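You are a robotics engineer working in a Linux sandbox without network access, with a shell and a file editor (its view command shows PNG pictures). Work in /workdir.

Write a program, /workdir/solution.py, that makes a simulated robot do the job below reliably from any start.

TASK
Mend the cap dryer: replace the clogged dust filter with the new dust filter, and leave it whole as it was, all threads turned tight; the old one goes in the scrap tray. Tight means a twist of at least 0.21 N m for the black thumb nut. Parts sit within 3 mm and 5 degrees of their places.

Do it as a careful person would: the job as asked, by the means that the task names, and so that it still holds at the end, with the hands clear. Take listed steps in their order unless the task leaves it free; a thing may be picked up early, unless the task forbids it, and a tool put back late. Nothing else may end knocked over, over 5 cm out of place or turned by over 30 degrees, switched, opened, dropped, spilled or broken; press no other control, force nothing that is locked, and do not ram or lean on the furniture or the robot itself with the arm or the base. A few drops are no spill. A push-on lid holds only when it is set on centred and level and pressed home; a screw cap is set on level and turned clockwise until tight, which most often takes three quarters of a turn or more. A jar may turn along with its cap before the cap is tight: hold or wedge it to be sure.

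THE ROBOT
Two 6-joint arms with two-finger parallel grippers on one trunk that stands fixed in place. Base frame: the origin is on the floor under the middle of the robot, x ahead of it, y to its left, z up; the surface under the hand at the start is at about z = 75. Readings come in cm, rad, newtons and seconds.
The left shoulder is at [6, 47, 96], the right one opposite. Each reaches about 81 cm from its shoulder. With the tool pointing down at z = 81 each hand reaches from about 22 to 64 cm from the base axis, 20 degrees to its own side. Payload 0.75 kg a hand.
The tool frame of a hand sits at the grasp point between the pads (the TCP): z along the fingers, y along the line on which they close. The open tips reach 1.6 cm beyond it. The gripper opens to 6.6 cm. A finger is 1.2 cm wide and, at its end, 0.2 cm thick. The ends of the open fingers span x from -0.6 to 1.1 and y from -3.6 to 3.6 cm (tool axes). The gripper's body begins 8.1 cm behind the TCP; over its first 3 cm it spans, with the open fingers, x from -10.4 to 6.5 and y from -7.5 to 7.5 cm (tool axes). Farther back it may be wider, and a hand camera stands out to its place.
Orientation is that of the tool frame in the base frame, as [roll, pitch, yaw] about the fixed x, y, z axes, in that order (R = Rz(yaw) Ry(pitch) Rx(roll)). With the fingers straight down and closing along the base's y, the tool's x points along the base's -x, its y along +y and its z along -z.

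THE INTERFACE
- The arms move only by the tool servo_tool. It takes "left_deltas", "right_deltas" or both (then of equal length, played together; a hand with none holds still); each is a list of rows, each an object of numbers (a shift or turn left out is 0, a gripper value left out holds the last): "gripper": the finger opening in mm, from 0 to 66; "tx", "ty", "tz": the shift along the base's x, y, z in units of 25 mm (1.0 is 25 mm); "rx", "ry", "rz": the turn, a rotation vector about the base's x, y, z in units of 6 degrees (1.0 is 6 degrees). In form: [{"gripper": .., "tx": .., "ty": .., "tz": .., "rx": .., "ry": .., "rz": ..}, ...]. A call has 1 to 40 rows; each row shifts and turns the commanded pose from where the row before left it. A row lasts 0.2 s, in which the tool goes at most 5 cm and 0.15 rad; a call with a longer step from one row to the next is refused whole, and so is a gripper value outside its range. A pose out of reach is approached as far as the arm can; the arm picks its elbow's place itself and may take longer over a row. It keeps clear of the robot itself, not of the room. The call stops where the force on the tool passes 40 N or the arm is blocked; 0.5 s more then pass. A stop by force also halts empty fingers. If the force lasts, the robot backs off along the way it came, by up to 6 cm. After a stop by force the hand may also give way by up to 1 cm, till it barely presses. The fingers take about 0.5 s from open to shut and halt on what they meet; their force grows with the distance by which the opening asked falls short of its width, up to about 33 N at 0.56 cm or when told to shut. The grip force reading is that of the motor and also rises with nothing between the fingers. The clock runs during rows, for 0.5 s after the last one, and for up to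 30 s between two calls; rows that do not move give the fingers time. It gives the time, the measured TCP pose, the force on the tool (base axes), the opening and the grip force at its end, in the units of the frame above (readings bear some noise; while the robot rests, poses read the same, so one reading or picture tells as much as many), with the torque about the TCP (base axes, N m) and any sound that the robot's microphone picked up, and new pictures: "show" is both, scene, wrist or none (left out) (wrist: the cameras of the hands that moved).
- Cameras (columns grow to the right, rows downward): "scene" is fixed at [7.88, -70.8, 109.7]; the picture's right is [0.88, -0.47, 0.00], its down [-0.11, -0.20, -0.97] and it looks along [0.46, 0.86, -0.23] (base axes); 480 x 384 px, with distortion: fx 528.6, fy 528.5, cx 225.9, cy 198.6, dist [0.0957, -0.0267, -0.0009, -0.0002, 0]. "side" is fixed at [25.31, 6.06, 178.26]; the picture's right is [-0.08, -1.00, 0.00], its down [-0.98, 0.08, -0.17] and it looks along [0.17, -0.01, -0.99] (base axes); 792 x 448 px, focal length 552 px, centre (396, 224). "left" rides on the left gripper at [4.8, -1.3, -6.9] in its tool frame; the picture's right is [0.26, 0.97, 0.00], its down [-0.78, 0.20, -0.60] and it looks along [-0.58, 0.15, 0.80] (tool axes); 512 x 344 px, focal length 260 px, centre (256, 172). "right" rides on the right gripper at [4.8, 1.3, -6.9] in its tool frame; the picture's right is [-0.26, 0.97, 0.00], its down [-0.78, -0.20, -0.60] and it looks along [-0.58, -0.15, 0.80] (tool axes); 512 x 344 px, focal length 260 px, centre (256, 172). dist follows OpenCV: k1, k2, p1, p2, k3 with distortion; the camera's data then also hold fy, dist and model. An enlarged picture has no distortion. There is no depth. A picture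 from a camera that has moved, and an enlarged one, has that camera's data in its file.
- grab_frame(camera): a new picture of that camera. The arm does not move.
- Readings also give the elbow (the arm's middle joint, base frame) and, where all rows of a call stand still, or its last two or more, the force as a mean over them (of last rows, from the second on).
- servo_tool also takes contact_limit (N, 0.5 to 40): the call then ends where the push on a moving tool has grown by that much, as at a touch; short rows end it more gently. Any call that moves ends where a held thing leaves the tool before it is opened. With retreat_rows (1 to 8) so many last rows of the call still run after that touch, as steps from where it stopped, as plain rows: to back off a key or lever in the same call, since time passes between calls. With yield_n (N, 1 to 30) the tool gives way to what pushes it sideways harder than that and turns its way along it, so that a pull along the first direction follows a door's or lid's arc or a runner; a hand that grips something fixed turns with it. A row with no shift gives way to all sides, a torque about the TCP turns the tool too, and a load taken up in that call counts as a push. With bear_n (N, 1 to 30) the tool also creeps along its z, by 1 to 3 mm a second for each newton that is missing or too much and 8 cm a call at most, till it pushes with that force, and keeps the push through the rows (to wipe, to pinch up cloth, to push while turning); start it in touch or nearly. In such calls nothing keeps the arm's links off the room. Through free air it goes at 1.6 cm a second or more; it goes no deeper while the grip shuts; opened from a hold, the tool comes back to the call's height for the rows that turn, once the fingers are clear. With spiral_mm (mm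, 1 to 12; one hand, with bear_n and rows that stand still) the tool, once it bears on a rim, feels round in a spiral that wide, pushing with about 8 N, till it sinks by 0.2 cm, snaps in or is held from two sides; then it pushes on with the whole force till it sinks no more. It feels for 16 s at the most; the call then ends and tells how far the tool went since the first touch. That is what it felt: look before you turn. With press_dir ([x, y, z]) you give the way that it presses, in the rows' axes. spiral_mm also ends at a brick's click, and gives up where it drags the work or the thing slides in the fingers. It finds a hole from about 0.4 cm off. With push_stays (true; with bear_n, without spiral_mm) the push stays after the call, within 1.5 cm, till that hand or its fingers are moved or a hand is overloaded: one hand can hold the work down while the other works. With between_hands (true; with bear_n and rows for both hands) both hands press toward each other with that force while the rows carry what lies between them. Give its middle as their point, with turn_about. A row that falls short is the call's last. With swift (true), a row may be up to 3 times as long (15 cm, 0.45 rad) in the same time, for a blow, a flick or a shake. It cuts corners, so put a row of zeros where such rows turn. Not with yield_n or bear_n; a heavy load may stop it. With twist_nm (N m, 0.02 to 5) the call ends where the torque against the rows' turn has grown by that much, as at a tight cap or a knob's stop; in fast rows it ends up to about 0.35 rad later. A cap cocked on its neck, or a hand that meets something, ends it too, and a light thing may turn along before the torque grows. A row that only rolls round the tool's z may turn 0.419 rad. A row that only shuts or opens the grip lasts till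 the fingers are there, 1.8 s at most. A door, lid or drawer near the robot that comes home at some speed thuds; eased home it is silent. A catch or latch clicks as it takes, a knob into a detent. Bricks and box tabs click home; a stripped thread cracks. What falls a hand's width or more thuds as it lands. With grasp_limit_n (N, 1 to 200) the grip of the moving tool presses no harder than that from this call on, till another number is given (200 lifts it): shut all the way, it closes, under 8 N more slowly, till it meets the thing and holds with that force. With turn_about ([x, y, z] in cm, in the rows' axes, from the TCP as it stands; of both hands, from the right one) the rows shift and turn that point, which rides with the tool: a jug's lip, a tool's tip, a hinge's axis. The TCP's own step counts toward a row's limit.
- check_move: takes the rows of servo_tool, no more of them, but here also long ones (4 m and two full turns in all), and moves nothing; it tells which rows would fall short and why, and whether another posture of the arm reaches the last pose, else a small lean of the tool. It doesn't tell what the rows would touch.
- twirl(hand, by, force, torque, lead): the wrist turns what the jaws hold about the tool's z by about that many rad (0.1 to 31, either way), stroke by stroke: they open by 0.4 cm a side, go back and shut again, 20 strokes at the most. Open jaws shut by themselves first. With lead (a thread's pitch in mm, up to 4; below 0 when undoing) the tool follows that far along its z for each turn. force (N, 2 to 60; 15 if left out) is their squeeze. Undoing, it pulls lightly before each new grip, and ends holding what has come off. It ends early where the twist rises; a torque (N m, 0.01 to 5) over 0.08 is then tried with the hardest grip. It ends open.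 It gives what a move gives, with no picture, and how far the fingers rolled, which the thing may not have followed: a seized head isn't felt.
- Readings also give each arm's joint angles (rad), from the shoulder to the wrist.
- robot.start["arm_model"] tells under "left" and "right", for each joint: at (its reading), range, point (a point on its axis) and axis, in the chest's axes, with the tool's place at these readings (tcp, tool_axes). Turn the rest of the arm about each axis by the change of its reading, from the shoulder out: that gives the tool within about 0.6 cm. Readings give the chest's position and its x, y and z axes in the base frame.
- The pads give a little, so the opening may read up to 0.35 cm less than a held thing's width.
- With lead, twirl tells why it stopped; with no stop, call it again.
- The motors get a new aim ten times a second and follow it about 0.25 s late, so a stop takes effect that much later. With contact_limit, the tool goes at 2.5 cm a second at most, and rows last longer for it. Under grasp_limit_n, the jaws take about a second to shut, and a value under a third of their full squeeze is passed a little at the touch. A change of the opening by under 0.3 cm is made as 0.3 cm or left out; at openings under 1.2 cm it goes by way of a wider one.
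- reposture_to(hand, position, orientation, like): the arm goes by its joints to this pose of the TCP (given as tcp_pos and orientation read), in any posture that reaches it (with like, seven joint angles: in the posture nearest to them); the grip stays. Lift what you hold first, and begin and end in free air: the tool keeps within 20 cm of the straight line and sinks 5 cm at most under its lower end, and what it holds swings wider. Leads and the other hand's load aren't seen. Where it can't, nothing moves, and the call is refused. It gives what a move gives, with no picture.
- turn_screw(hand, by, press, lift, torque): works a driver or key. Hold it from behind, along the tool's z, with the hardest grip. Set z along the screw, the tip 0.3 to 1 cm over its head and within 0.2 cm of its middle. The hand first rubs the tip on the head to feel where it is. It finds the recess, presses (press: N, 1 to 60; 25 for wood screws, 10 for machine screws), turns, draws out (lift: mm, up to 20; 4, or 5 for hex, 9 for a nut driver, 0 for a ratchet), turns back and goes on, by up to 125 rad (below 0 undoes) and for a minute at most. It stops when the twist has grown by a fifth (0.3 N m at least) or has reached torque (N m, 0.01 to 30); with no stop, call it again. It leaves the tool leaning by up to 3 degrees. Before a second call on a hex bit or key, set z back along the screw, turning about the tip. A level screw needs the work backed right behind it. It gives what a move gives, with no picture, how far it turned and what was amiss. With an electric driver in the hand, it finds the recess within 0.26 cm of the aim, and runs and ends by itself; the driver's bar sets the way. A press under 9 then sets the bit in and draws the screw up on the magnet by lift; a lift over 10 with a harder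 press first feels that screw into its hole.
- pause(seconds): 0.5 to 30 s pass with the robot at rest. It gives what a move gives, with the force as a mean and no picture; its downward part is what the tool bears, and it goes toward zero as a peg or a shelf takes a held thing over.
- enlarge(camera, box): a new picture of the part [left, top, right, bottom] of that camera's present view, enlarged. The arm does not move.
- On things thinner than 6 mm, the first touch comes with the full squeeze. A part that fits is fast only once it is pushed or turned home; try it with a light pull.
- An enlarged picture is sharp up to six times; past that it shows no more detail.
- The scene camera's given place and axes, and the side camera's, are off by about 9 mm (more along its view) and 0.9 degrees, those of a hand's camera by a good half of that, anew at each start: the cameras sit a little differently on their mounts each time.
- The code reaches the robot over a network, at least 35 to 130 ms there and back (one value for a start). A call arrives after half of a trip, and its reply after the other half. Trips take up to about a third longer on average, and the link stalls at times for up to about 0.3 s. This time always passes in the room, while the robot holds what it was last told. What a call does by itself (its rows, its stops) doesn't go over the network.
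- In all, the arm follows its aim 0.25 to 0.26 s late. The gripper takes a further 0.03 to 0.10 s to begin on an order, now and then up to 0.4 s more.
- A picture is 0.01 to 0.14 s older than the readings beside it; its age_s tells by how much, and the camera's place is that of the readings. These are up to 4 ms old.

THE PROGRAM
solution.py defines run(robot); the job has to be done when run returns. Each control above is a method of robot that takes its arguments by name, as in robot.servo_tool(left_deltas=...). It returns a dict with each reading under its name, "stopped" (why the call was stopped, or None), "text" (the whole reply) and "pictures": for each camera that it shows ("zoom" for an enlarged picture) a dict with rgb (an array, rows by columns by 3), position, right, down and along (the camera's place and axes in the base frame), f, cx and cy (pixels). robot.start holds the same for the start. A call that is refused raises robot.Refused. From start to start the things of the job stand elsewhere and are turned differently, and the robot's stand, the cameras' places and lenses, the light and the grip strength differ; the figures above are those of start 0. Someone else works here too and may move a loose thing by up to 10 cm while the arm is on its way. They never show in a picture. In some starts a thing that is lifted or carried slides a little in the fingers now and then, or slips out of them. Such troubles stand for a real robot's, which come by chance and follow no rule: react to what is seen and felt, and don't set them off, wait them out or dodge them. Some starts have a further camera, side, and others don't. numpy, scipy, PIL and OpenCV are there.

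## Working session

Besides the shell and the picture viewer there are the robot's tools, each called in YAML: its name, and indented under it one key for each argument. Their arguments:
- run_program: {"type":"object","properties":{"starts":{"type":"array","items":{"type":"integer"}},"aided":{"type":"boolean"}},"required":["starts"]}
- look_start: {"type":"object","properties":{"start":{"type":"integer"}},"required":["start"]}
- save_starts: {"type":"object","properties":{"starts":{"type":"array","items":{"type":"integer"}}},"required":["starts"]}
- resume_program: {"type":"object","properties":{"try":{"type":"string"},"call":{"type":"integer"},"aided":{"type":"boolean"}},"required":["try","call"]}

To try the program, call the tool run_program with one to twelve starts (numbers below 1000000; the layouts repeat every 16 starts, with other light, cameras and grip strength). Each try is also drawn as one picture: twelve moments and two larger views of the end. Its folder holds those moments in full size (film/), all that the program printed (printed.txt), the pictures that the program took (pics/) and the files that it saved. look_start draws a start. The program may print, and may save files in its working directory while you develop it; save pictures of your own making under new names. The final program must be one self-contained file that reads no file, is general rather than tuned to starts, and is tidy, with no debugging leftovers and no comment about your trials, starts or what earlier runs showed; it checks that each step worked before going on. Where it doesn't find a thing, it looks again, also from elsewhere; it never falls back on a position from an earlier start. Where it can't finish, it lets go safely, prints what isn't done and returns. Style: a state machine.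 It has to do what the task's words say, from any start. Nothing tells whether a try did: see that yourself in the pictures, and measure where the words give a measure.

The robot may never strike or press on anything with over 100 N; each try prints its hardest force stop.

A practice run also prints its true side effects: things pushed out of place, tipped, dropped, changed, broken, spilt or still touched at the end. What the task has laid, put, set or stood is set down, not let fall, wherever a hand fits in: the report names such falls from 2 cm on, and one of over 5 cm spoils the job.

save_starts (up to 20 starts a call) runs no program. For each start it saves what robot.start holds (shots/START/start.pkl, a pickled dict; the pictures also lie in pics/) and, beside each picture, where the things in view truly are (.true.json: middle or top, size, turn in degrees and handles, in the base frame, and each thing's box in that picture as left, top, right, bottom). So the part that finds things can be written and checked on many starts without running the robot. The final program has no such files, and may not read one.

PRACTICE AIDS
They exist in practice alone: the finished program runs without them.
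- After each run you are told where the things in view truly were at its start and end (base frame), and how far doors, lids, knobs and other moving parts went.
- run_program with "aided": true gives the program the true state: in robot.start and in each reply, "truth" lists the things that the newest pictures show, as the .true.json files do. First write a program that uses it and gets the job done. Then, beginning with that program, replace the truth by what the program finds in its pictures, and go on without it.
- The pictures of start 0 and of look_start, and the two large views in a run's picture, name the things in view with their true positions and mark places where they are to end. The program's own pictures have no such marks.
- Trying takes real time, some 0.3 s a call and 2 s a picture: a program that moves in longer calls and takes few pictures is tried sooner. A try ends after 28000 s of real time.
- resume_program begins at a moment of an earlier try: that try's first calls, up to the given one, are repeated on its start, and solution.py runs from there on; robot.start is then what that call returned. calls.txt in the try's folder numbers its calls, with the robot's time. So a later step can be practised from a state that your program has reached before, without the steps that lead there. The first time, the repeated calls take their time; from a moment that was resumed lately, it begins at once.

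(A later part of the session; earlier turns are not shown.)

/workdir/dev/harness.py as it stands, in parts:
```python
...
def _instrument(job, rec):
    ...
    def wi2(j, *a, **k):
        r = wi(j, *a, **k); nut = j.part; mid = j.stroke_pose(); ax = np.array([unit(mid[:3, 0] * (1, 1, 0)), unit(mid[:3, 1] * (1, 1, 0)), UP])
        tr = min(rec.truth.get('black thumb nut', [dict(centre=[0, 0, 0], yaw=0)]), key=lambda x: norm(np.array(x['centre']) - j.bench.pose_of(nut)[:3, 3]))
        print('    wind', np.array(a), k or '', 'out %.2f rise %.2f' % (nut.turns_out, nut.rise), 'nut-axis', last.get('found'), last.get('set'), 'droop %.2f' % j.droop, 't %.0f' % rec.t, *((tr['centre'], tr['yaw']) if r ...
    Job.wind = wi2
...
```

```bash
cd /workdir; for r in 039_start34 039_start54; do echo == $r; grep -h "wind\|strokes\|CHOOSE\|!!!\|! call\|hangs" runs/$r/log.txt | awk '{ if ($0 ~ /CHOOSE/) { n=split($0,a,"\\(\\["); s=a[n]; if (s!=last) print $1, $5,$6,$7, "dryer", s; last=s } else print }' | sed 's/nut-axis//; s/droop//; s/out //; s/rise //; s/{.play.: //; s/, .keep_hold.: True}/K/; s/^    wind//' | cut -c1-140; done
```

```text
== 039_start34
28 dome cage [([48.3, dryer 48.3, 7.7, 81.5], -88.0, 0)]
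    strokes right lean 14
 [-0.4  3.  40.   0. ]  0.19 0.00  [0.24 0.08 0.22] [ 0.11 -0.1  -0.14]  0.00 t 151 [48.7, -0.5, 82.5] -34.0 
 [-0.8]  0.69 0.00  [ 0.22 -0.04  0.16] [ 0.22 -0.04  0.16]  0.22 t 169 [48.5, -0.6, 82.6] 133.0 
 [-0.8]  1.19 0.04  [ 0.14 -0.39  0.49] [ 0.03 -0.25  0.07]  0.44 t 185 [48.1, -0.8, 82.6] -47.0 
 [-0.8]  1.69 0.11  [ 0.   -0.47  0.54] [-0.05 -0.37  0.09]  0.46 t 202 [48.0, -1.0, 82.6] 70.0 
 [-0.8]  2.19 0.12  [-0.18 -0.58  0.07] [-0.18 -0.58  0.07]  0.60 t 216 [47.6, -1.2, 82.6] 98.0 
 [-0.8]  2.69 0.16  [-0.06 -0.62  0.55] [-0.06 -0.27  0.1 ]  0.60 t 232 [47.5, -1.3, 82.7] -139.0 
 [-0.8]  3.19 0.18  [ 0.17 -0.49  0.12] [-0.01 -0.16  0.1 ]  0.46 t 249 [47.4, -1.4, 82.7] 41.0 
 [-0.8]  3.69 0.23  [-0.2  -0.3  -0.19] [-0.2  -0.3  -0.19]  0.60 t 263 [47.1, -1.5, 82.8] -149.0 
 [-0.8]  4.19 0.29  [-0.04 -0.59  0.4 ] [-0.2  -0.28 -0.  ]  0.49 t 280 [47.0, -1.7, 82.8] 34.0 
 [-0.8]  4.69 0.32  [ 0.02 -0.5  -0.17] [ 0.02 -0.5  -0.17]  0.58 t 294 [46.8, -1.8, 82.9] -144.0 
 [-0.8]  5.19 0.38  [-0.03 -0.47  0.27] [-0.03 -0.47  0.27]  0.60 t 308 [46.4, -1.9, 82.9] 31.0 
 [-0.8]  5.69 0.41  [-0.26 -0.57  0.13] [ 0.15 -0.19  0.39]  0.45 t 324 [46.5, -2.0, 83.0] 110.0 
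 [-0.8  1. ] 0.3K 5.81 0.45  [ 0.04 -0.53 -0.24] [-0.05 -0.23  0.15]  0.45 t 332 [46.5, -2.0, 83.0] 154.0 
    136 hangs True 0.94 ['0.68/52 d=0.85', '0.88/66 d=0.92', '0.88/65 d=0.94'] Fz -12.2
 [-0.8  1. ] 0.3K 5.94 0.49  [ 0.45 -0.04  1.12] [-0.2  -0.12 -0.06]  0.45 t 349 [46.1, -2.2, 83.0] -161.0 
    149 hangs True 0.71 ['0.83/62 d=0.69', '0.92/68 d=0.62', '0.86/63 d=0.73'] Fz -10.7
 [-0.8  1. ] 0.3K 6.06 0.50  [ 0.5  -0.31  0.62] [-0.04 -0.2   0.08]  0.45 t 365 [46.0, -2.4, 83.0] -117.0 
    162 hangs True 0.65 ['0.83/59 d=0.64', '0.86/61 d=0.66', '0.86/60 d=0.67'] Fz -10.2
 [-0.8  1. ] 0.3K 6.19 0.51  [ 0.58 -0.26  0.75] [-0.2  -0.    0.06]  0.45 t 381 [46.0, -2.5, 83.0] -74.0 
    174 hangs True 0.81 ['0.81/60 d=0.76', '0.88/63 d=0.80', '0.85/62 d=0.81'] Fz -10.4
 [-0.8  1. ] 0.3K 6.31 0.53  [ 0.54 -0.32  0.83] [-0.02 -0.25  0.15]  0.45 t 396 [45.7, -2.6, 83.0] -54.0 
    187 hangs True 0.57 ['0.90/66 d=0.59', '0.90/65 d=0.61', '0.90/64 d=0.62'] Fz -10.6
 [-0.8  1. ] 0.3K 6.44 0.52  [ 0.39 -0.4   0.32] [-0.01 -0.23  0.08]  0.45 t 411 [45.3, -2.7, 83.0] -12.0 
    199 hangs True 0.73 ['0.88/65 d=0.71', '0.90/66 d=0.74', '0.88/63 d=0.75'] Fz -11.3
 [-0.8  1. ] 0.3K 6.56 0.55  [ 0.49 -0.37  0.84] [-0.05 -0.21  0.04]  0.45 t 427 [45.1, -2.9, 83.0] 33.0 
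    211 hangs True 0.54 ['0.87/62 d=0.56', '0.87/61 d=0.58', '0.84/59 d=0.59'] Fz -9.2
 [-0.8  1. ] 0.3K 6.69 0.56  [ 0.23 -0.3   0.32] [-0.16 -0.06  0.13]  0.45 t 444 [45.0, -3.1, 83.0] 78.0 
    224 hangs True 0.42 ['0.87/60 d=0.41', '0.87/61 d=0.42', '0.86/59 d=0.43'] Fz -10.8
 [-0.8  1. ] 0.3K 6.81 0.55  [ 0.28 -0.44  0.12] [ 0.03 -0.18  0.12]  0.45 t 460 [45.0, -3.4, 83.1] 123.0 
    237 hangs True 0.53 ['0.93/64 d=0.53', '0.89/62 d=0.54', '0.87/60 d=0.55'] Fz -11.9
 [-0.8  1. ] 0.3K 6.94 0.58  [ 0.6  -0.34  0.88] [-0.02 -0.16  0.15]  0.45 t 475 [45.0, -3.6, 83.1] 169.0 
    249 hangs True 0.71 ['0.92/67 d=0.68', '0.93/68 d=0.70', '0.90/65 d=0.71'] Fz -11.1
 [-0.8  1. ] 0.3K 7.06 0.56  [ 0.43 -0.34  0.34] [ 0.02 -0.13  0.22]  0.45 t 492 [44.9, -3.7, 83.1] -164.0 
    262 hangs True 0.57 ['0.90/64 d=0.56', '0.87/61 d=0.58', '0.87/61 d=0.59'] Fz -10.5
 [-0.8  1. ] 0.3K 7.19 0.57  [ 0.52 -0.34  0.71] [-0.17 -0.01 -0.08]  0.45 t 508 [44.7, -3.8, 83.1] -146.0 
    275 hangs True 0.60 ['0.91/67 d=0.62', '0.91/67 d=0.64', '0.88/65 d=0.65'] Fz -10.6
 [-0.8  1. ] 0.3K 7.31 0.59  [ 0.51 -0.41  0.4 ] [-0.13 -0.27  0.07]  0.45 t 525 [44.4, -4.0, 83.1] -102.0 
    287 hangs False 1.12 ['0.92/72 d=0.05', '0.82/61 d=0.11', '0.61/43 d=0.24'] Fz -5.0
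    290 hangs False 2.49 ['0.93/76 d=0.03', '0.58/38 d=0.31', '0.48/32 d=0.82'] Fz -3.0
306 first thumb nut dryer 46.1, 4.0, 81.5], -102.0, 0)]
    strokes left lean 8
 [-0.4  3.  40.   0. ]  0.19 0.00  [ 0.16 -0.11  0.11] [ 0.12  0.1  -0.03]  0.27 t 592 [47.6, 12.1, 82.5] -35.0 
 [-0.8]  0.69 0.00  [ 0.03 -0.17  0.17] [0.03 0.24 0.1 ]  0.21 t 608 [47.6, 12.2, 82.6] 139.0 
 [-0.8]  1.19 0.03  [-0.06  0.01 -0.05] [-0.06  0.01 -0.05]  0.04 t 624 [47.7, 12.1, 82.6] -41.0 
 [-0.8]  1.69 0.10  [-0.18  0.06 -0.25] [-0.18  0.06 -0.25]  0.00 t 638 [47.7, 12.2, 82.7] 138.0 
 [-0.8]  2.19 0.14  [-0.13 -0.1  -0.01] [-0.13 -0.1  -0.01]  0.05 t 654 [47.7, 12.2, 82.7] -42.0 
 [-0.8]  2.69 0.19  [-0.05 -0.03  0.16] [-0.05 -0.03  0.16]  0.04 t 669 [47.6, 12.2, 82.8] 138.0 
 [-0.8]  3.19 0.23  [-0.14  0.03  0.03] [-0.14  0.03  0.03]  0.06 t 684 [47.7, 12.3, 82.8] -42.0 
 [-0.8]  3.69 0.29  [-0.17  0.    0.12] [-0.17  0.    0.12]  0.07 t 699 [47.7, 12.3, 82.9] 139.0 
 [-0.8]  4.19 0.33  [-0.31 -0.11  0.08] [-0.31 -0.11  0.08]  -0.05 t 714 [47.8, 12.3, 82.9] -41.0 
 [-0.8]  4.69 0.40  [-0.34  0.03 -0.15] [-0.34  0.03 -0.15]  -0.00 t 729 [47.7, 12.4, 83.0] 136.0 
 [-0.8]  5.19 0.45  [-0.23 -0.09  0.17] [-0.23 -0.09  0.17]  0.11 t 745 [47.7, 12.4, 83.0] -43.0 
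 [-0.8]  5.69 0.49  [-0.33 -0.17  0.29] [-0.29 -0.01 -0.02]  0.10 t 761 [47.6, 12.5, 83.1] 140.0 
 [-0.8  1. ] 0.3K 5.81 0.54  [-0.51  0.03  0.05] [-0.05 -0.02 -0.06]  0.10 t 768 [47.6, 12.5, 83.1] -175.0 
    368 hangs True 0.45 ['0.79/68 d=0.31', '0.79/68 d=0.31', '0.85/72 d=0.34'] Fz -15.2
 [-0.8  1. ] 0.3K 5.94 0.55  [-0.    0.    0.29] [-0.04 -0.02  0.23]  0.10 t 784 [47.5, 12.7, 83.1] -129.0 
    381 hangs True 0.60 ['0.93/68 d=0.48', '0.90/66 d=0.48', '0.90/66 d=0.48'] Fz -12.5
 [-0.8  1. ] 0.3K 6.06 0.55  [ 0.02 -0.19  0.59] [-0.27  0.2  -0.18]  0.10 t 801 [47.5, 12.9, 83.1] -84.0 
    393 hangs False 0.86 ['0.80/69 d=-0.09', '0.79/68 d=-0.11', '0.74/66 d=-0.11'] Fz -6.7
    396 hangs False 2.42 ['0.79/73 d=-0.17', '0.47/44 d=0.24', '0.35/24 d=1.32'] Fz -6.0
414 second thumb nut dryer 46.0, 4.8, 81.5], -101.0, 0)]
    ! call 664 stopped in row 8 (left hand): it sank and bears again, or is held from two sides; the commanded pose is now the measured one 
750 second thumb nut dryer 46.3, 4.9, 81.5], -101.0, 0)]
    strokes left lean 8
 [0.8 1. ] 0.0} 6.08 0.62  [ 0.01 -0.01 -0.2 ] [0.23 0.05 0.05]  0.11 t 1376 [47.8, 13.0, 83.1] 54.0 
 [0.8] 0.0} 5.58 0.62  [ 0.31  0.13 -0.16] [ 0.05 -0.02  0.09]  0.13 t 1392 [47.4, 13.1, 83.0] -126.0 
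 [0.8] 0.4} 5.08 0.61  [-0.34  0.38  0.04] [-0.34  0.38  0.04]  0.10 t 1407 [47.4, 13.2, 83.0] 90.0 
 [0.8] 0.4} 4.58 0.54  [-0.21  0.36 -0.11] [-0.21  0.36 -0.11]  -0.04 t 1422 [47.4, 13.2, 82.9] -78.0 
 [0.8] 0.4} 4.08 0.52  [-0.25  0.36 -0.29] [-0.23  0.2  -0.01]  0.00 t 1438 [47.5, 13.2, 82.9] 103.0 
 [0.8] 0.4} 3.58 0.47  [0.05 0.24 0.05] [0.05 0.24 0.05]  0.03 t 1453 [47.4, 13.3, 82.9] -40.0 
 [0.8] 0.4} 3.08 0.43  [-0.08  0.55  0.04] [-0.17  0.18  0.12]  -0.07 t 1470 [47.4, 13.3, 82.8] 153.0 
 [0.8] 0.4} 2.58 0.39  [-0.22  0.45 -0.22] [-0.17  0.02  0.05]  0.01 t 1488 [47.4, 13.3, 82.8] 6.0 
 [0.8] 0.4} 2.08 0.35  [0.04 0.31 0.14] [0.04 0.31 0.14]  0.03 t 1504 [47.4, 13.3, 82.7] -168.0 
 [0.8] 0.4} 1.58 0.29  [-0.06  0.29  0.02] [-0.06  0.29  0.02]  0.00 t 1520 [47.5, 13.3, 82.7] 13.0 
 [0.8] 0.4} 1.08 0.24  [-0.28  0.16 -0.08] [-0.28  0.16 -0.08]  0.08 t 1534 [47.5, 13.3, 82.6] -169.0 
 [0.8] 0.4} 0.58 0.19  [-0.28  0.12  0.11] [-0.28  0.12  0.11]  0.07 t 1550 [47.5, 13.3, 82.6] 9.0 
 [0.8] 0.4} 0.08 0.12  [-0.15  0.09 -0.05] [-0.15  0.09 -0.05]  0.12 t 1564 [47.4, 13.3, 82.5] -168.0 
 [0.8] 0.4} -0.42 0.09  [-0.27 -0.01  0.09] [-0.27 -0.01  0.09]  0.13 t 1579 [47.4, 13.4, 82.5] 84.0 
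838 second thumb nut dryer 46.1, 5.3, 81.5], -99.0, 0)]
872 first thumb nut dryer 46.0, 5.5, 81.5], -100.0, 0)]
    strokes right lean 14
 [0.8 1. ] 0.0} 6.08 0.62  [ 0.06 -0.08  0.11] [ 0.06 -0.01  0.08]  0.27 t 1695 [44.5, -2.7, 83.1] -29.0 
 [0.8] 0.0} 5.58 0.63  [0.1  0.08 0.19] [0.16 0.05 0.12]  0.34 t 1713 [44.4, -2.8, 83.0] 149.0 
 [0.8] 0.4} 5.08 0.57  [ 0.14 -0.01  0.1 ] [ 0.14 -0.01  0.1 ]  0.22 t 1727 [44.7, -2.7, 83.0] -31.0 
 [0.8] 0.4} 4.58 0.51  [ 0.02 -0.04 -0.26] [0.12 0.19 0.19]  0.21 t 1744 [44.6, -2.8, 82.9] 150.0 
 [0.8] 0.4} 4.08 0.48  [-0.02  0.04 -0.02] [-0.02  0.04 -0.02]  0.16 t 1758 [44.6, -2.8, 82.9] -31.0 
 [0.8] 0.4} 3.58 0.44  [-0.1 -0.  -0.1] [-0.1 -0.  -0.1]  0.01 t 1773 [44.7, -2.8, 82.8] 149.0 
 [0.8] 0.4} 3.08 0.37  [ 0.14 -0.16 -0.34] [0.02 0.14 0.09]  -0.20 t 1789 [44.8, -2.8, 82.8] -29.0 
 [0.8] 0.4} 2.58 0.31  [-0.41  0.03 -0.55] [0.12 0.28 0.21]  -0.20 t 1806 [44.7, -2.8, 82.7] 152.0 
 [0.8] 0.4} 2.08 0.26  [-0.3   0.15 -0.07] [-0.3   0.15 -0.07]  -0.06 t 1821 [44.6, -2.9, 82.7] -30.0 
 [0.8] 0.4} 1.58 0.23  [0.04 0.03 0.29] [-0.12  0.15  0.29]  0.02 t 1838 [44.5, -3.0, 82.6] 150.0 
 [0.8] 0.4} 1.08 0.18  [-0.19  0.01  0.15] [-0.19  0.01  0.15]  -0.10 t 1852 [44.6, -2.9, 82.6] -30.0 
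 [0.8] 0.4} 0.58 0.14  [-0.28 -0.04 -0.24] [-0.18  0.02 -0.01]  -0.20 t 1870 [44.9, -2.9, 82.5] 151.0 
 [0.8] 0.4} 0.08 0.09  [-0.2  -0.01 -0.23] [-0.16  0.33  0.  ]  -0.13 t 1886 [44.5, -3.1, 82.5] -10.0 
 [0.8] 0.4} -0.42 0.00  [-0.35 -0.05  0.1 ] [-0.35 -0.05  0.1 ]  -0.02 t 1901 [44.5, -3.1, 82.5] -16.0 
971 first thumb nut dryer 46.0, 5.0, 81.5], -101.0, 0)]
== 039_start54
28 dome cage [([49.4, dryer 49.4, 9.4, 81.5], -95.0, 0)]
    strokes right lean 17
 [-0.4  3.  40.   0. ]  0.19 0.00  [ 0.08 -0.18 -0.07] [0.05 0.02 0.18]  0.23 t 154 [48.9, 1.1, 82.5] -45.0 
 [-0.8]  0.69 0.01  [0.13 0.01 0.11] [-0.    0.12  0.11]  0.39 t 170 [48.1, 0.9, 82.6] 124.0 
 [-0.8]  1.19 0.08  [-0.03 -0.55  0.36] [ 0.03 -0.28 -0.22]  0.40 t 188 [48.2, 0.8, 82.6] -126.0 
 [-0.8]  1.69 0.10  [ 0.06 -0.45  0.09] [ 0.06 -0.45  0.09]  0.49 t 202 [48.1, 0.7, 82.6] 11.0 
 [-0.8]  2.19 0.14  [-0.08 -0.45  0.23] [-0.08 -0.45  0.23]  0.47 t 216 [48.0, 0.5, 82.7] 158.0 
 [-0.8]  2.69 0.19  [-0.05 -0.6   0.05] [-0.29 -0.24  0.05]  0.47 t 233 [47.9, 0.5, 82.7] -102.0 
 [-0.8]  3.19 0.22  [-0.02 -0.59  0.05] [-0.15 -0.34  0.1 ]  0.55 t 249 [47.8, 0.3, 82.7] 68.0 
 [-0.8]  3.69 0.25  [ 0.06 -0.54  0.25] [-0.17 -0.23  0.04]  0.52 t 265 [47.6, 0.2, 82.8] -107.0 
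 [-0.8]  4.19 0.31  [-0.06 -0.36  0.04] [-0.06 -0.36  0.04]  0.60 t 279 [47.5, 0.2, 82.8] 77.0 
 [-0.8]  4.69 0.35  [-0.12 -0.43  0.27] [-0.12 -0.43  0.27]  0.60 t 293 [47.2, 0.0, 82.9] -106.0 
 [-0.8]  5.19 0.41  [-0.18 -0.62  0.32] [-0.15 -0.14 -0.07]  0.58 t 310 [47.1, -0.1, 82.9] -25.0 
 [-0.8]  5.69 0.45  [ 0.02 -0.59  0.04] [-0.14 -0.27 -0.  ]  0.47 t 326 [47.1, -0.1, 83.0] 157.0 
 [-0.8  1. ] 0.3K 5.81 0.51  [-0.09 -0.38 -0.12] [-0.09 -0.38 -0.12]  0.47 t 332 [47.0, -0.1, 83.0] -154.0 
    133 hangs True 0.72 ['0.90/54 d=0.62', '0.88/52 d=0.66', '0.88/51 d=0.68'] Fz -7.8
 [-0.8  1. ] 0.3K 5.94 0.51  [ 0.06 -0.18  0.08] [ 0.06 -0.18  0.08]  0.47 t 346 [47.1, -0.3, 83.0] -102.0 
    143 hangs True 0.82 ['0.86/49 d=0.71', '0.90/52 d=0.76', '0.86/50 d=0.79'] Fz -7.1
 [-0.8  1. ] 0.3K 6.06 0.55  [ 0.36 -0.49 -0.17] [-0.1  -0.05  0.1 ]  0.47 t 363 [47.1, -0.4, 83.0] -58.0 
    ! call 153 stopped in row 3 (right hand): the held thing left the tool; the commanded pose is now the measured one []
153 t=366 real=389 RECOVER first thumb nut !!!!!! stopped in row 3 (right hand): the held thing left the tool; the commanded pose is now the
158 first thumb nut dryer 48.6, 7.7, 81.5], -100.0, 0)]
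    strokes right lean 14
 [-0.8  1. ] 0.3K 6.19 0.55  [ 0.16 -0.    0.26] [ 0.16 -0.    0.26]  0.20 t 407 [46.6, -0.4, 83.2] -6.0 
    178 hangs True 1.11 ['0.65/46 d=0.97', '0.89/59 d=1.16', '0.92/60 d=1.12'] Fz -9.3
 [-0.8  1. ] 0.3K 6.31 0.58  [ 0.6  -0.23  1.1 ] [ 0.05 -0.2   0.3 ]  0.20 t 424 [46.7, -0.6, 83.0] 14.0 
    191 hangs True 0.39 ['0.89/65 d=0.39', '0.86/63 d=0.39', '0.96/69 d=0.32'] Fz -7.4
    ! call 192 stopped in row 1 (right hand): the held thing left the tool; the commanded pose is now the measured one []
192 t=431 real=465 RECOVER first thumb nut !!!!!! stopped in row 1 (right hand): the held thing left the tool; the commanded pose is now the
197 first thumb nut dryer 48.5, 7.2, 81.5], -100.0, 0)]
    strokes right lean 14
 [-0.8  1. ] 0.3K 6.44 0.58  [0.04 0.03 0.1 ] [0.04 0.03 0.1 ]  0.20 t 473 [46.9, -1.0, 83.0] 45.0 
    219 hangs True 0.74 ['0.95/61 d=0.53', '0.90/57 d=0.63', '0.89/56 d=0.65'] Fz -8.3
 [-0.8  1. ] 0.3K 6.56 0.61  [ 0.64 -0.19  1.24] [ 0.01 -0.18  0.03]  0.20 t 492 [46.8, -1.1, 83.0] 90.0 
    231 hangs True 0.92 ['0.82/58 d=0.87', '0.96/69 d=0.91', '0.96/70 d=0.85'] Fz -5.5
 [-0.8  1. ] 0.3K 6.69 0.63  [ 0.26 -0.39  0.56] [-0.09 -0.13  0.11]  0.20 t 508 [46.4, -1.4, 83.1] 135.0 
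    244 hangs True 0.87 ['0.80/56 d=0.82', '0.87/61 d=0.87', '0.87/60 d=0.89'] Fz -10.2
 [-0.8  1. ] 0.3K 6.81 0.63  [ 0.45 -0.36  0.91] [-0.2  -0.31 -0.16]  0.20 t 526 [46.4, -1.6, 83.1] 178.0 
    257 hangs True 0.70 ['0.90/66 d=0.60', '0.88/63 d=0.71', '0.89/63 d=0.72'] Fz -10.2
 [-0.8  1. ] 0.3K 6.94 0.64  [ 0.49 -0.35  0.01] [ 0.01 -0.01  0.19]  0.20 t 544 [46.3, -1.8, 83.1] -136.0 
    270 hangs True 0.68 ['0.90/63 d=0.52', '0.93/65 d=0.63', '0.93/65 d=0.64'] Fz -8.3
 [-0.8  1. ] 0.3K 7.06 0.65  [ 0.46 -0.31 -0.05] [-0.06 -0.24  0.23]  0.20 t 561 [46.4, -2.0, 83.1] -92.0 
    283 hangs False 0.80 ['0.90/57 d=0.03', '0.85/53 d=0.06', '0.67/40 d=0.13'] Fz -4.6
    286 hangs False 2.65 ['0.89/68 d=0.01', '0.58/39 d=0.31', '0.47/25 d=2.08'] Fz -5.5
302 first thumb nut dryer 48.1, 6.0, 81.5], -102.0, 0)]
    strokes left lean 8
 [-0.4  3.  40.   0. ]  0.19 0.00  [ 0.2   0.09 -0.01] [0.14 0.01 0.06]  0.17 t 630 [49.6, 14.1, 82.5] -39.0 
 [-0.8]  0.69 0.00  [-0.05 -0.06 -0.06] [-0.02  0.04  0.02]  0.21 t 648 [49.7, 14.1, 82.6] 139.0 
 [-0.8]  1.19 0.00  [0.2  0.03 0.17] [0.2  0.03 0.17]  0.12 t 663 [49.9, 14.1, 82.6] -42.0 
 [-0.8]  1.69 0.05  [-0.01 -0.04 -0.14] [-0.01 -0.04 -0.14]  -0.01 t 679 [49.8, 14.1, 82.7] 139.0 
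 [-0.8]  2.19 0.09  [ 0.08  0.05 -0.21] [ 0.08  0.05 -0.21]  -0.01 t 694 [49.7, 14.2, 82.7] -46.0 
 [-0.8]  2.69 0.16  [-0.22 -0.03  0.09] [-0.22 -0.03  0.09]  0.01 t 708 [49.8, 14.2, 82.8] 138.0 
 [-0.8]  3.19 0.23  [-0.18 -0.1   0.14] [-0.18 -0.1   0.14]  -0.00 t 724 [49.8, 14.2, 82.8] -40.0 
 [-0.8]  3.69 0.28  [-0.07  0.04  0.06] [-0.07  0.04  0.06]  0.19 t 739 [49.7, 14.3, 82.9] 137.0 
 [-0.8]  4.19 0.33  [ 0.08 -0.08  0.45] [-0.03 -0.08  0.03]  0.10 t 756 [49.7, 14.3, 82.9] -41.0 
 [-0.8]  4.69 0.38  [-0.18 -0.06 -0.09] [-0.18 -0.06 -0.09]  0.04 t 771 [49.8, 14.3, 83.0] 139.0 
 [-0.8]  5.19 0.40  [-0.17 -0.04 -0.1 ] [-0.17 -0.04 -0.1 ]  0.14 t 786 [49.5, 14.5, 83.0] -42.0 
 [-0.8]  5.69 0.47  [-0.23 -0.03  0.29] [-0.22  0.04  0.04]  0.11 t 802 [49.6, 14.5, 83.1] 140.0 
 [-0.8  1. ] 0.3K 5.81 0.50  [-0.15  0.01 -0.01] [-0.15  0.01 -0.01]  0.11 t 808 [49.7, 14.5, 83.1] -174.0 
    363 hangs True 0.68 ['0.70/55 d=0.56', '0.76/60 d=0.54', '0.77/61 d=0.49'] Fz -12.5
 [-0.8  1. ] 0.3K 5.94 0.53  [ 0.28 -0.32  0.87] [-0.26  0.21 -0.26]  0.11 t 827 [49.8, 14.6, 83.1] -129.0 
    376 hangs True 0.58 ['0.73/61 d=0.44', '0.70/58 d=0.41', '0.76/63 d=0.40'] Fz -10.4
 [-0.8  1. ] 0.3K 6.06 0.53  [ 0.42 -0.07  0.29] [-0.17 -0.13  0.02]  0.11 t 845 [49.7, 14.8, 83.2] -84.0 
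    389 hangs False 1.59 ['0.65/55 d=-0.03', '0.59/50 d=-0.07', '0.38/27 d=1.01'] Fz -3.4
    392 hangs False 2.36 ['0.70/62 d=-0.02', '0.42/38 d=0.37', '0.37/23 d=1.71'] Fz -5.2
410 second thumb nut dryer 48.1, 6.7, 81.5], -101.0, 0)]
    ! call 626 stopped in row 8 (left hand): it sank and bears again, or is held from two sides; the commanded pose is now the measured one 
    ! call 748 stopped in row 8 (left hand): it sank and bears again, or is held from two sides; the commanded pose is now the measured one 
753 second thumb nut dryer 48.1, 6.8, 81.5], -100.0, 0)]
    strokes left lean 8
 [0.8 1. ] 0.0} 6.08 0.62  [ 0.11  0.15 -0.02] [ 0.21 -0.12  0.28]  0.23 t 1436 [49.3, 14.9, 83.1] -117.0 
 [0.8] 0.0} 5.58 0.61  [0.01 0.45 0.06] [ 0.26 -0.07  0.15]  0.17 t 1454 [49.1, 15.0, 83.0] 55.0 
 [0.8] 0.4} 5.08 0.54  [ 0.    0.39 -0.16] [ 0.    0.39 -0.16]  0.06 t 1470 [49.1, 15.1, 83.0] -123.0 
 [0.8] 0.4} 4.58 0.47  [ 0.02  0.58 -0.27] [-0.04  0.4  -0.1 ]  -0.03 t 1487 [49.1, 15.1, 82.9] 57.0 
 [0.8] 0.4} 4.08 0.47  [-0.14  0.55 -0.16] [-0.14  0.55 -0.16]  0.12 t 1502 [49.0, 15.1, 82.9] -123.0 
 [0.8] 0.4} 3.58 0.40  [-0.19  0.2   0.26] [-0.08  0.31  0.09]  0.02 t 1521 [49.0, 15.1, 82.8] 57.0 
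 [0.8] 0.4} 3.08 0.34  [-0.16  0.61 -0.24] [0.13 0.26 0.39]  0.05 t 1539 [48.8, 15.2, 82.8] -123.0 
 [0.8] 0.4} 2.58 0.29  [-0.17  0.45  0.02] [-0.17  0.45  0.02]  0.22 t 1554 [48.7, 15.3, 82.7] 57.0 
 [0.8] 0.4} 2.08 0.26  [-0.05  0.3   0.32] [-0.13  0.34 -0.05]  0.24 t 1571 [48.5, 15.4, 82.7] -120.0 
 [0.8] 0.4} 1.58 0.23  [-0.09  0.44  0.03] [-0.09  0.44  0.03]  0.21 t 1585 [48.4, 15.4, 82.6] 62.0 
 [0.8] 0.4} 1.08 0.17  [-0.33  0.37 -0.1 ] [0.14 0.24 0.19]  0.09 t 1603 [48.4, 15.4, 82.6] -120.0 
 [0.8] 0.4} 0.58 0.10  [-0.2   0.29 -0.31] [0.08 0.07 0.27]  0.13 t 1620 [48.4, 15.4, 82.5] 60.0 
 [0.8] 0.4} 0.08 0.06  [-0.05  0.58  0.06] [-0.05  0.58  0.06]  0.20 t 1636 [48.4, 15.5, 82.5] -83.0 
 [0.8] 0.4} -0.42 0.00  [-0.05  0.16  0.11] [-0.05  0.16  0.11]  0.11 t 1651 [48.3, 15.6, 82.5] -91.0 
850 second thumb nut dryer 47.3, 7.4, 81.5], -95.0, 0)]
    ! call 882 stopped in row 8 (right hand): it sank and bears again, or is held from two sides; the commanded pose is now the measured one
887 first thumb nut dryer 47.3, 7.4, 81.5], -96.0, 0)]
    strokes right lean 14
 [0.8 1. ] 0.0} 6.08 0.62  [ 0.07 -0.13 -0.06] [ 0.1   0.02 -0.2 ]  0.24 t 1762 [46.5, -0.8, 83.1] 41.0 
 [0.8] 0.0} 5.58 0.64  [ 0.19 -0.14  0.09] [0.18 0.07 0.1 ]  0.32 t 1777 [46.1, -1.0, 83.0] -128.0 
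 [0.8] 0.4} 5.08 0.63  [-0.01 -0.15  0.15] [-0.01 -0.15  0.15]  0.34 t 1792 [46.3, -0.9, 83.0] 51.0 
 [0.8] 0.4} 4.58 0.61  [-0.   -0.29  0.03] [-0.   -0.29  0.03]  0.16 t 1806 [46.4, -0.9, 82.9] -129.0 
 [0.8] 0.4} 4.08 0.53  [-0.04 -0.32 -0.4 ] [ 0.07 -0.16  0.1 ]  0.11 t 1821 [46.4, -0.9, 82.9] 54.0 
 [0.8] 0.4} 3.58 0.50  [-0.11 -0.11 -0.11] [-0.11 -0.11 -0.11]  0.03 t 1836 [46.4, -0.9, 82.8] -128.0 
 [0.8] 0.4} 3.08 0.45  [-0.11 -0.19 -0.18] [-0.11 -0.19 -0.18]  0.12 t 1850 [46.3, -1.0, 82.8] 53.0 
 [0.8] 0.4} 2.58 0.40  [-0.02 -0.11  0.18] [-0.02 -0.11  0.18]  0.06 t 1865 [46.4, -1.0, 82.7] -128.0 
 [0.8] 0.4} 2.08 0.34  [-0.08 -0.2  -0.13] [-0.08 -0.2  -0.13]  -0.00 t 1879 [46.5, -0.9, 82.7] 52.0 
 [0.8] 0.4} 1.58 0.31  [-0.03 -0.21 -0.11] [-0.03 -0.21 -0.11]  0.02 t 1895 [46.4, -1.0, 82.6] -128.0 
 [0.8] 0.4} 1.08 0.27  [-0.19 -0.04  0.05] [-0.19 -0.04  0.05]  0.04 t 1910 [46.5, -1.0, 82.6] 52.0 
 [0.8] 0.4} 0.58 0.23  [-0.24 -0.14  0.06] [-0.24 -0.14  0.06]  -0.01 t 1924 [46.7, -1.0, 82.5] -127.0 
 [0.8] 0.4} 0.08 0.17  [-0.17 -0.11 -0.13] [-0.17 -0.11 -0.13]  -0.07 t 1938 [46.7, -1.0, 82.5] 64.0 
 [0.8] 0.4} -0.42 0.10  [-0.14 -0.18 -0.17] [-0.14 -0.18 -0.17]  0.07 t 1953 [45.9, -1.8, 82.5] 55.0 
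965 first thumb nut dryer 46.9, 6.3, 81.5], -98.0, 0)]
```

```bash
cd /workdir && ls && wc -l src/*.py && cat tools/lg.sh && cat tools/build.py && cat dev/harness.py
```

```text
dev
pics
runs
shots
solution.py
src
src_old
start0
tools
v
  106 src/a_math.py
  191 src/b_solids.py
  236 src/c_vision.py
   76 src/d_hand.py
   66 src/e_chain.py
  188 src/f_arm.py
   72 src/g_belief.py
  167 src/h_parts.py
  281 src/i_plan.py
  631 src/j_job.py
 2014 total
#!/bin/bash
# usage: lg.sh RUN [n0 [n1]] ; compact log
awk -v a=${2:-0} -v b=${3:-99999} '{ if ($0 ~ /^[0-9]+ t=/) n=$1+0; if (n>=a && n<=b) print }' /workdir/runs/$1/log.txt | cut -c1-${W:-175} | sed 's/ off \[.*//' | grep -v "${X:-^    [0-9]* sight ok\|^    bear 3}"
import glob,sys
def source(): return '\n\n'.join(open(f).read() for f in sorted(glob.glob('/workdir/src/*.py')))
if __name__=='__main__':
    s=source()
    for extra in sys.argv[1:]:
        s+='\n\n'+(open(extra).read() if extra.endswith('.py') else extra+'\n')
    open('/workdir/solution.py','w').write(s); compile(s,'solution.py','exec'); print(len(s.split('\n')),'lines')
# ======================= development harness =======================
import sys, pickle, time, io, os, traceback
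np.set_printoptions(precision=2, suppress=True, linewidth=200)
RESUME = None; STOP = None; PATCH = None; HOOK = None
_G = globals()
class _P(pickle.Pickler):
    def persistent_id(s, o):
        if isinstance(o, _Rec): return 'robot'
        if isinstance(o, enum.Enum): return ('enum', type(o).__name__, o.name)
        if isinstance(o, type) and _G.get(o.__name__) is o: return ('class', o.__name__)
class _U(pickle.Unpickler):
    def persistent_load(s, k): return s.robot if k == 'robot' else _G[k[1]][k[2]] if k[0] == 'enum' else _G[k[1]]
def dump(o, path):
    with open(path, 'wb') as f: _P(f).dump(o)
def load(path, robot=None):
    u = _U(open(path, 'rb')); u.robot = robot; return u.load()
class _Rec:
    def __init__(s, robot):
        s.r, s.start, s.Refused, s.n, s.t, s.truth, s.calls = robot, robot.start, robot.Refused, 0, 0.0, {}, open('rows.txt', 'w', buffering=1); s.take(robot.start)
    def take(s, r):
        seen = {}
        for t in r.get('truth', []): seen.setdefault(t['name'], []).append(t)
        s.truth.update(seen); s.t = r.get('t', s.t); s.last = r
    def __getattr__(s, name):
        def f(**kw):
            r = getattr(s.r, name)(**kw); s.n += 1; s.take(r)
            for side in ('left', 'right'):
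                if side + '_deltas' in kw:
                    rows = kw[side + '_deltas']; tot = np.sum([[x[k] for k in ('tx', 'ty', 'tz', 'rx', 'ry', 'rz')] for x in rows], axis=0) * ([2.5] * 3 + [6] * 3)
                    print(s.n, '%.1f' % s.t, side[0], len(rows), tot, rows[-1].get('gripper', ''), {k: v for k, v in kw.items() if 'deltas' not in k} or '', '|', r[side + '_tcp_pos'], 'F', r[side + '_contact_force'], 'M', r[side + '_moment'], 'w', r[side + '_gripper_width'], 'q', r[side + '_joint angles'], r['stopped'] or '', file=s.calls)
            extra = [l for l in r['text'].split('\n') if 'sound' in l.lower()]
            if r['stopped'] or extra: print('    ! call', s.n, r['stopped'], extra)
            if 'bear_n' in kw: print('    bear', kw['bear_n'], kw.get('spiral_mm'), r['text'].split('\n')[0][:260])
            return r
        return f
def fmt(e): return '%s %s' % (np.round(e[:3], 2), np.round(np.degrees(e[3:]), 1))
def bright(rgb, g=1.4): return np.ascontiguousarray(np.clip(255 * (rgb[..., ::-1] / 255.) ** (1 / g), 0, 255).astype(np.uint8))
def overlay(view, things, text=''):
    s = 1.5; im = cv2.resize(bright(view.rgb, 1.5), None, fx=s, fy=s, interpolation=cv2.INTER_CUBIC)
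    for k, t in enumerate(things):
        rows = view.outline(t, things[:k] + things[k + 1:])
        for q in view.project(rows[::2, :3])[0]: cv2.circle(im, tuple(np.int32((q * s - .5) * 16)), 14, [(0, 255, 0), (0, 0, 255), (255, 0, 255), (0, 255, 255)][k % 4], -1, cv2.LINE_AA, 4)
    cv2.putText(im, text, (5, 505), 0, .7, (0, 255, 255), 2); return im
def scene_things(job):
    b = job.bench; things = []
    if b.dryer is not None: things.append(Placed([BASE], b.dryer))
    if job.steps and job.part.site is Site.HAND: things.append(Placed(job.part.solids, job.arm.T @ job.hold))
    if b.dryer is not None: things += [Placed(p.solids, b.pose_of(p)) for p in b.standing()]
    if b.tray is not None: things.append(Placed(TRAY, b.tray))
    return things
def _instrument(job, rec):
    pend = []
    def flush():
        while pend:
            n, v, tag = pend.pop()
            cv2.imwrite('o%04d.jpg' % n, overlay(v, scene_things(job), '%d %s' % (n, tag)), [1, 85])
    look, play = Arm.look, Arm.play
    def look2(a):
        v = look(a); pend.append((rec.n, v, job.state.name)); dump((v, job), 'v%04d.pkl' % rec.n) if KEEP_VIEWS else None; return v
    def play2(a, *args, **kw): flush(); return play(a, *args, **kw)
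    Arm.look, Arm.play = look2, play2
    loc, take, last = locate, Belief.take_in, {}
    fe = fit_edges
    def fe2(*a, **k): last['fit'] = f = fe(*a, **k); return f
    def loc2(views, solids, guess, *a, **k):
        t = time.process_time(); fits = loc(views, solids, guess, *a, **k); f = fits[0]
        if sys._getframe(1).f_code.co_name != 'sight' and not (QUIET and f.share > 0.6):
            print('    %d %s %.2f/%d' % (rec.n, sys._getframe(1).f_code.co_name, f.share, f.count), fmt(twist_between(guess, f.T)), 'at', f.T[:3, 3], 'tilt %.1f' % np.degrees(tilt_of(f.T)), '%.1fs' % (time.process_time() - t))
        return fits
    def take2(b, arm, *a):
        D, T = b.dryer, arm.T; ok = take(b, arm, *a); f = last['fit']
        if not (QUIET and f.share > 0.6): print('    %d sight %s %.2f/%d' % (rec.n, 'ok' if ok else 'FAILED', f.share, f.count), 'tool rel', fmt(twist_between(inv(D) @ T, inv(b.dryer) @ arm.T)), 'dryer', b.dryer[:3, 3], '%.1f' % np.degrees(yaw_of(b.dryer)), 'off', np.degrees(arm.offsets).round(1))
        return ok
    _G['fit_edges'], _G['locate'], Belief.take_in = fe2, loc2, take2
    fm = fit_mount
    def fm2(shots, nominal):
        f = fm(shots, nominal); print('    mount %.2f' % f.share, fmt(twist_between(nominal, f.T))); return f
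    _G['fit_mount'] = fm2
    pd = Arm.press_down
    def pd2(a, *args, **kw):
        T, t = a.T, rec.t; pd(a, *args, **kw); H = a.T @ job.hold
        print('    pressed', fmt(twist_between(T, a.T)), 'part in dryer', (inv(job.bench.dryer) @ H)[:3, 3], 'F', a.force, '%.1fs' % (rec.t - t))
    Arm.press_down = pd2
    sr = Arm.steer
    def sr2(a, T, point, *args):
        m = lambda: twist_between(a.T @ shift(*point), T @ shift(*point)); m0, n0 = m(), rec.n; sr(a, T, point, *args); print('    steer', fmt(m0), '->', fmt(m()), rec.n - n0)
    Arm.steer = sr2
    wr = Job.wrench
    def wr2(j, *a):
        r = wr(j, *a); print('    wrench', a, np.array(r)); return r
    Job.wrench = wr2
    wi = Job.wind
    def wi2(j, *a, **k):
        r = wi(j, *a, **k); nut = j.part; mid = j.stroke_pose(); ax = np.array([unit(mid[:3, 0] * (1, 1, 0)), unit(mid[:3, 1] * (1, 1, 0)), UP])
        tr = min(rec.truth.get('black thumb nut', [dict(centre=[0, 0, 0], yaw=0)]), key=lambda x: norm(np.array(x['centre']) - j.bench.pose_of(nut)[:3, 3]))
        print('    wind', np.array(a), k or '', 'out %.2f rise %.2f' % (nut.turns_out, nut.rise), 'nut-axis', last.get('found'), last.get('set'), 'droop %.2f' % j.droop, 't %.0f' % rec.t, *((tr['centre'], tr['yaw']) if rec.truth else ()), '' if r else 'STOPPED'); return r
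    Job.wind = wi2
    dh = Job.dryer_hangs
    def dh2(j):
        QUIET.append(1); l = _G['locate']; fits = []
        def l3(*a, **k): r = loc(*a, **k); fits.append(r[0]); return r
        _G['locate'] = l3
        try: r = dh(j)
        finally: QUIET.pop(); _G['locate'] = l
        D, nut = j.bench.dryer, j.part
        print('    %d hangs' % rec.n, r, 'rise %.2f' % (j.arm.T @ j.hold - D @ nut.seat)[2, 3], ['%.2f/%d d=%.2f' % (f.share, f.count, ((f.T - D) @ nut.seat)[2, 3]) for f in fits], 'Fz', j.arm.force[2]); return r
    Job.dryer_hangs = dh2
    def rel(j):
        mid = j.stroke_pose(); ax = np.array([unit(mid[:3, 0] * (1, 1, 0)), unit(mid[:3, 1] * (1, 1, 0)), UP])
        return ax @ (j.bench.pose_of(j.part)[:3, 3] + STROKE_HEIGHT * UP - apply(j.arm.T, (0, 0, PADS[2])))
    sn, cn = Job.see_nut, Job.centre_on_nut
    def sn2(j):
        QUIET.append(1)
        try: sn(j)
        except Trouble: print('    see_nut failed', last['fit'].share); raise
        finally: QUIET.pop()
        last['found'] = rel(j)
    def cn2(j, *a):
        r = cn(j, *a); last['set'] = rel(j); return r
    Job.see_nut, Job.centre_on_nut = sn2, cn2
    st = Planner.strokes
    def st2(p, *a):
        r = st(p, *a); print('    strokes', r[0].name, 'lean %.0f' % np.degrees(np.arccos(-r[1][2, 2]))); return r
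    Planner.strokes = st2
    def wrapped(state):
        f = getattr(Job, state.name.lower())
        def g(j):
            if sys._getframe(1).f_code.co_name != 'run': return f(j)
            flush(); dump(j, 's%04d.pkl' % rec.n) if not os.path.exists('s%04d.pkl' % rec.n) else None
            info = ''
            if state is State.APPROACH: info = '%s -> %s lean %.0f' % (j.arm.name, j.site.name, np.degrees(np.arccos(-j.hold[2, 2])))
            if state is State.RECOVER or state is State.GIVE_UP: info = '!!!!!! ' + j.last_trouble
            if state is State.CHOOSE and j.steps:
                nm = j.part.name.replace('new ', '').replace('first', 'black').replace('second', 'black')
                info = [(t['centre'], t['yaw'], t['tilt']) for k in (nm, 'dryer base') for t in rec.truth.get(k, [])] or ''
            print('%d t=%.0f real=%.0f %s %s' % (rec.n, rec.t, time.time() - rec.t0, state.name, j.part.name if j.steps else ''), info)
            if HOOK: HOOK(j, rec)
            if STOP and STOP(j): return State.END
            return f(j)
        setattr(Job, state.name.lower(), g)
    for state in State:
        if state is not State.END: wrapped(state)
    return flush
KEEP_VIEWS = True; QUIET = []
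def run(robot):
    out = sys.stdout; sys.stdout = open('log.txt', 'w', buffering=1); rec = _Rec(robot); rec.t0 = time.time()
    try:
        if RESUME:
            job = load(RESUME, rec); rec.n = int(RESUME[-8:-4])
            for a in job.arms: a.take_readings(robot.start) if a.name + '_tcp_pos' in robot.start else None
        else: job = Job(rec)
        flush = _instrument(job, rec)
        if PATCH: PATCH(job, rec)
        job.run(); flush()
    except Exception: traceback.print_exc(file=sys.stdout)
    sys.stdout = out
    lines = open('log.txt').read().split('\n')
    print('\n'.join([l[:200] for l in lines if '!!!' in l or 'wrench' in l][:30] + [l[:300] for l in lines[-3:]]))
```

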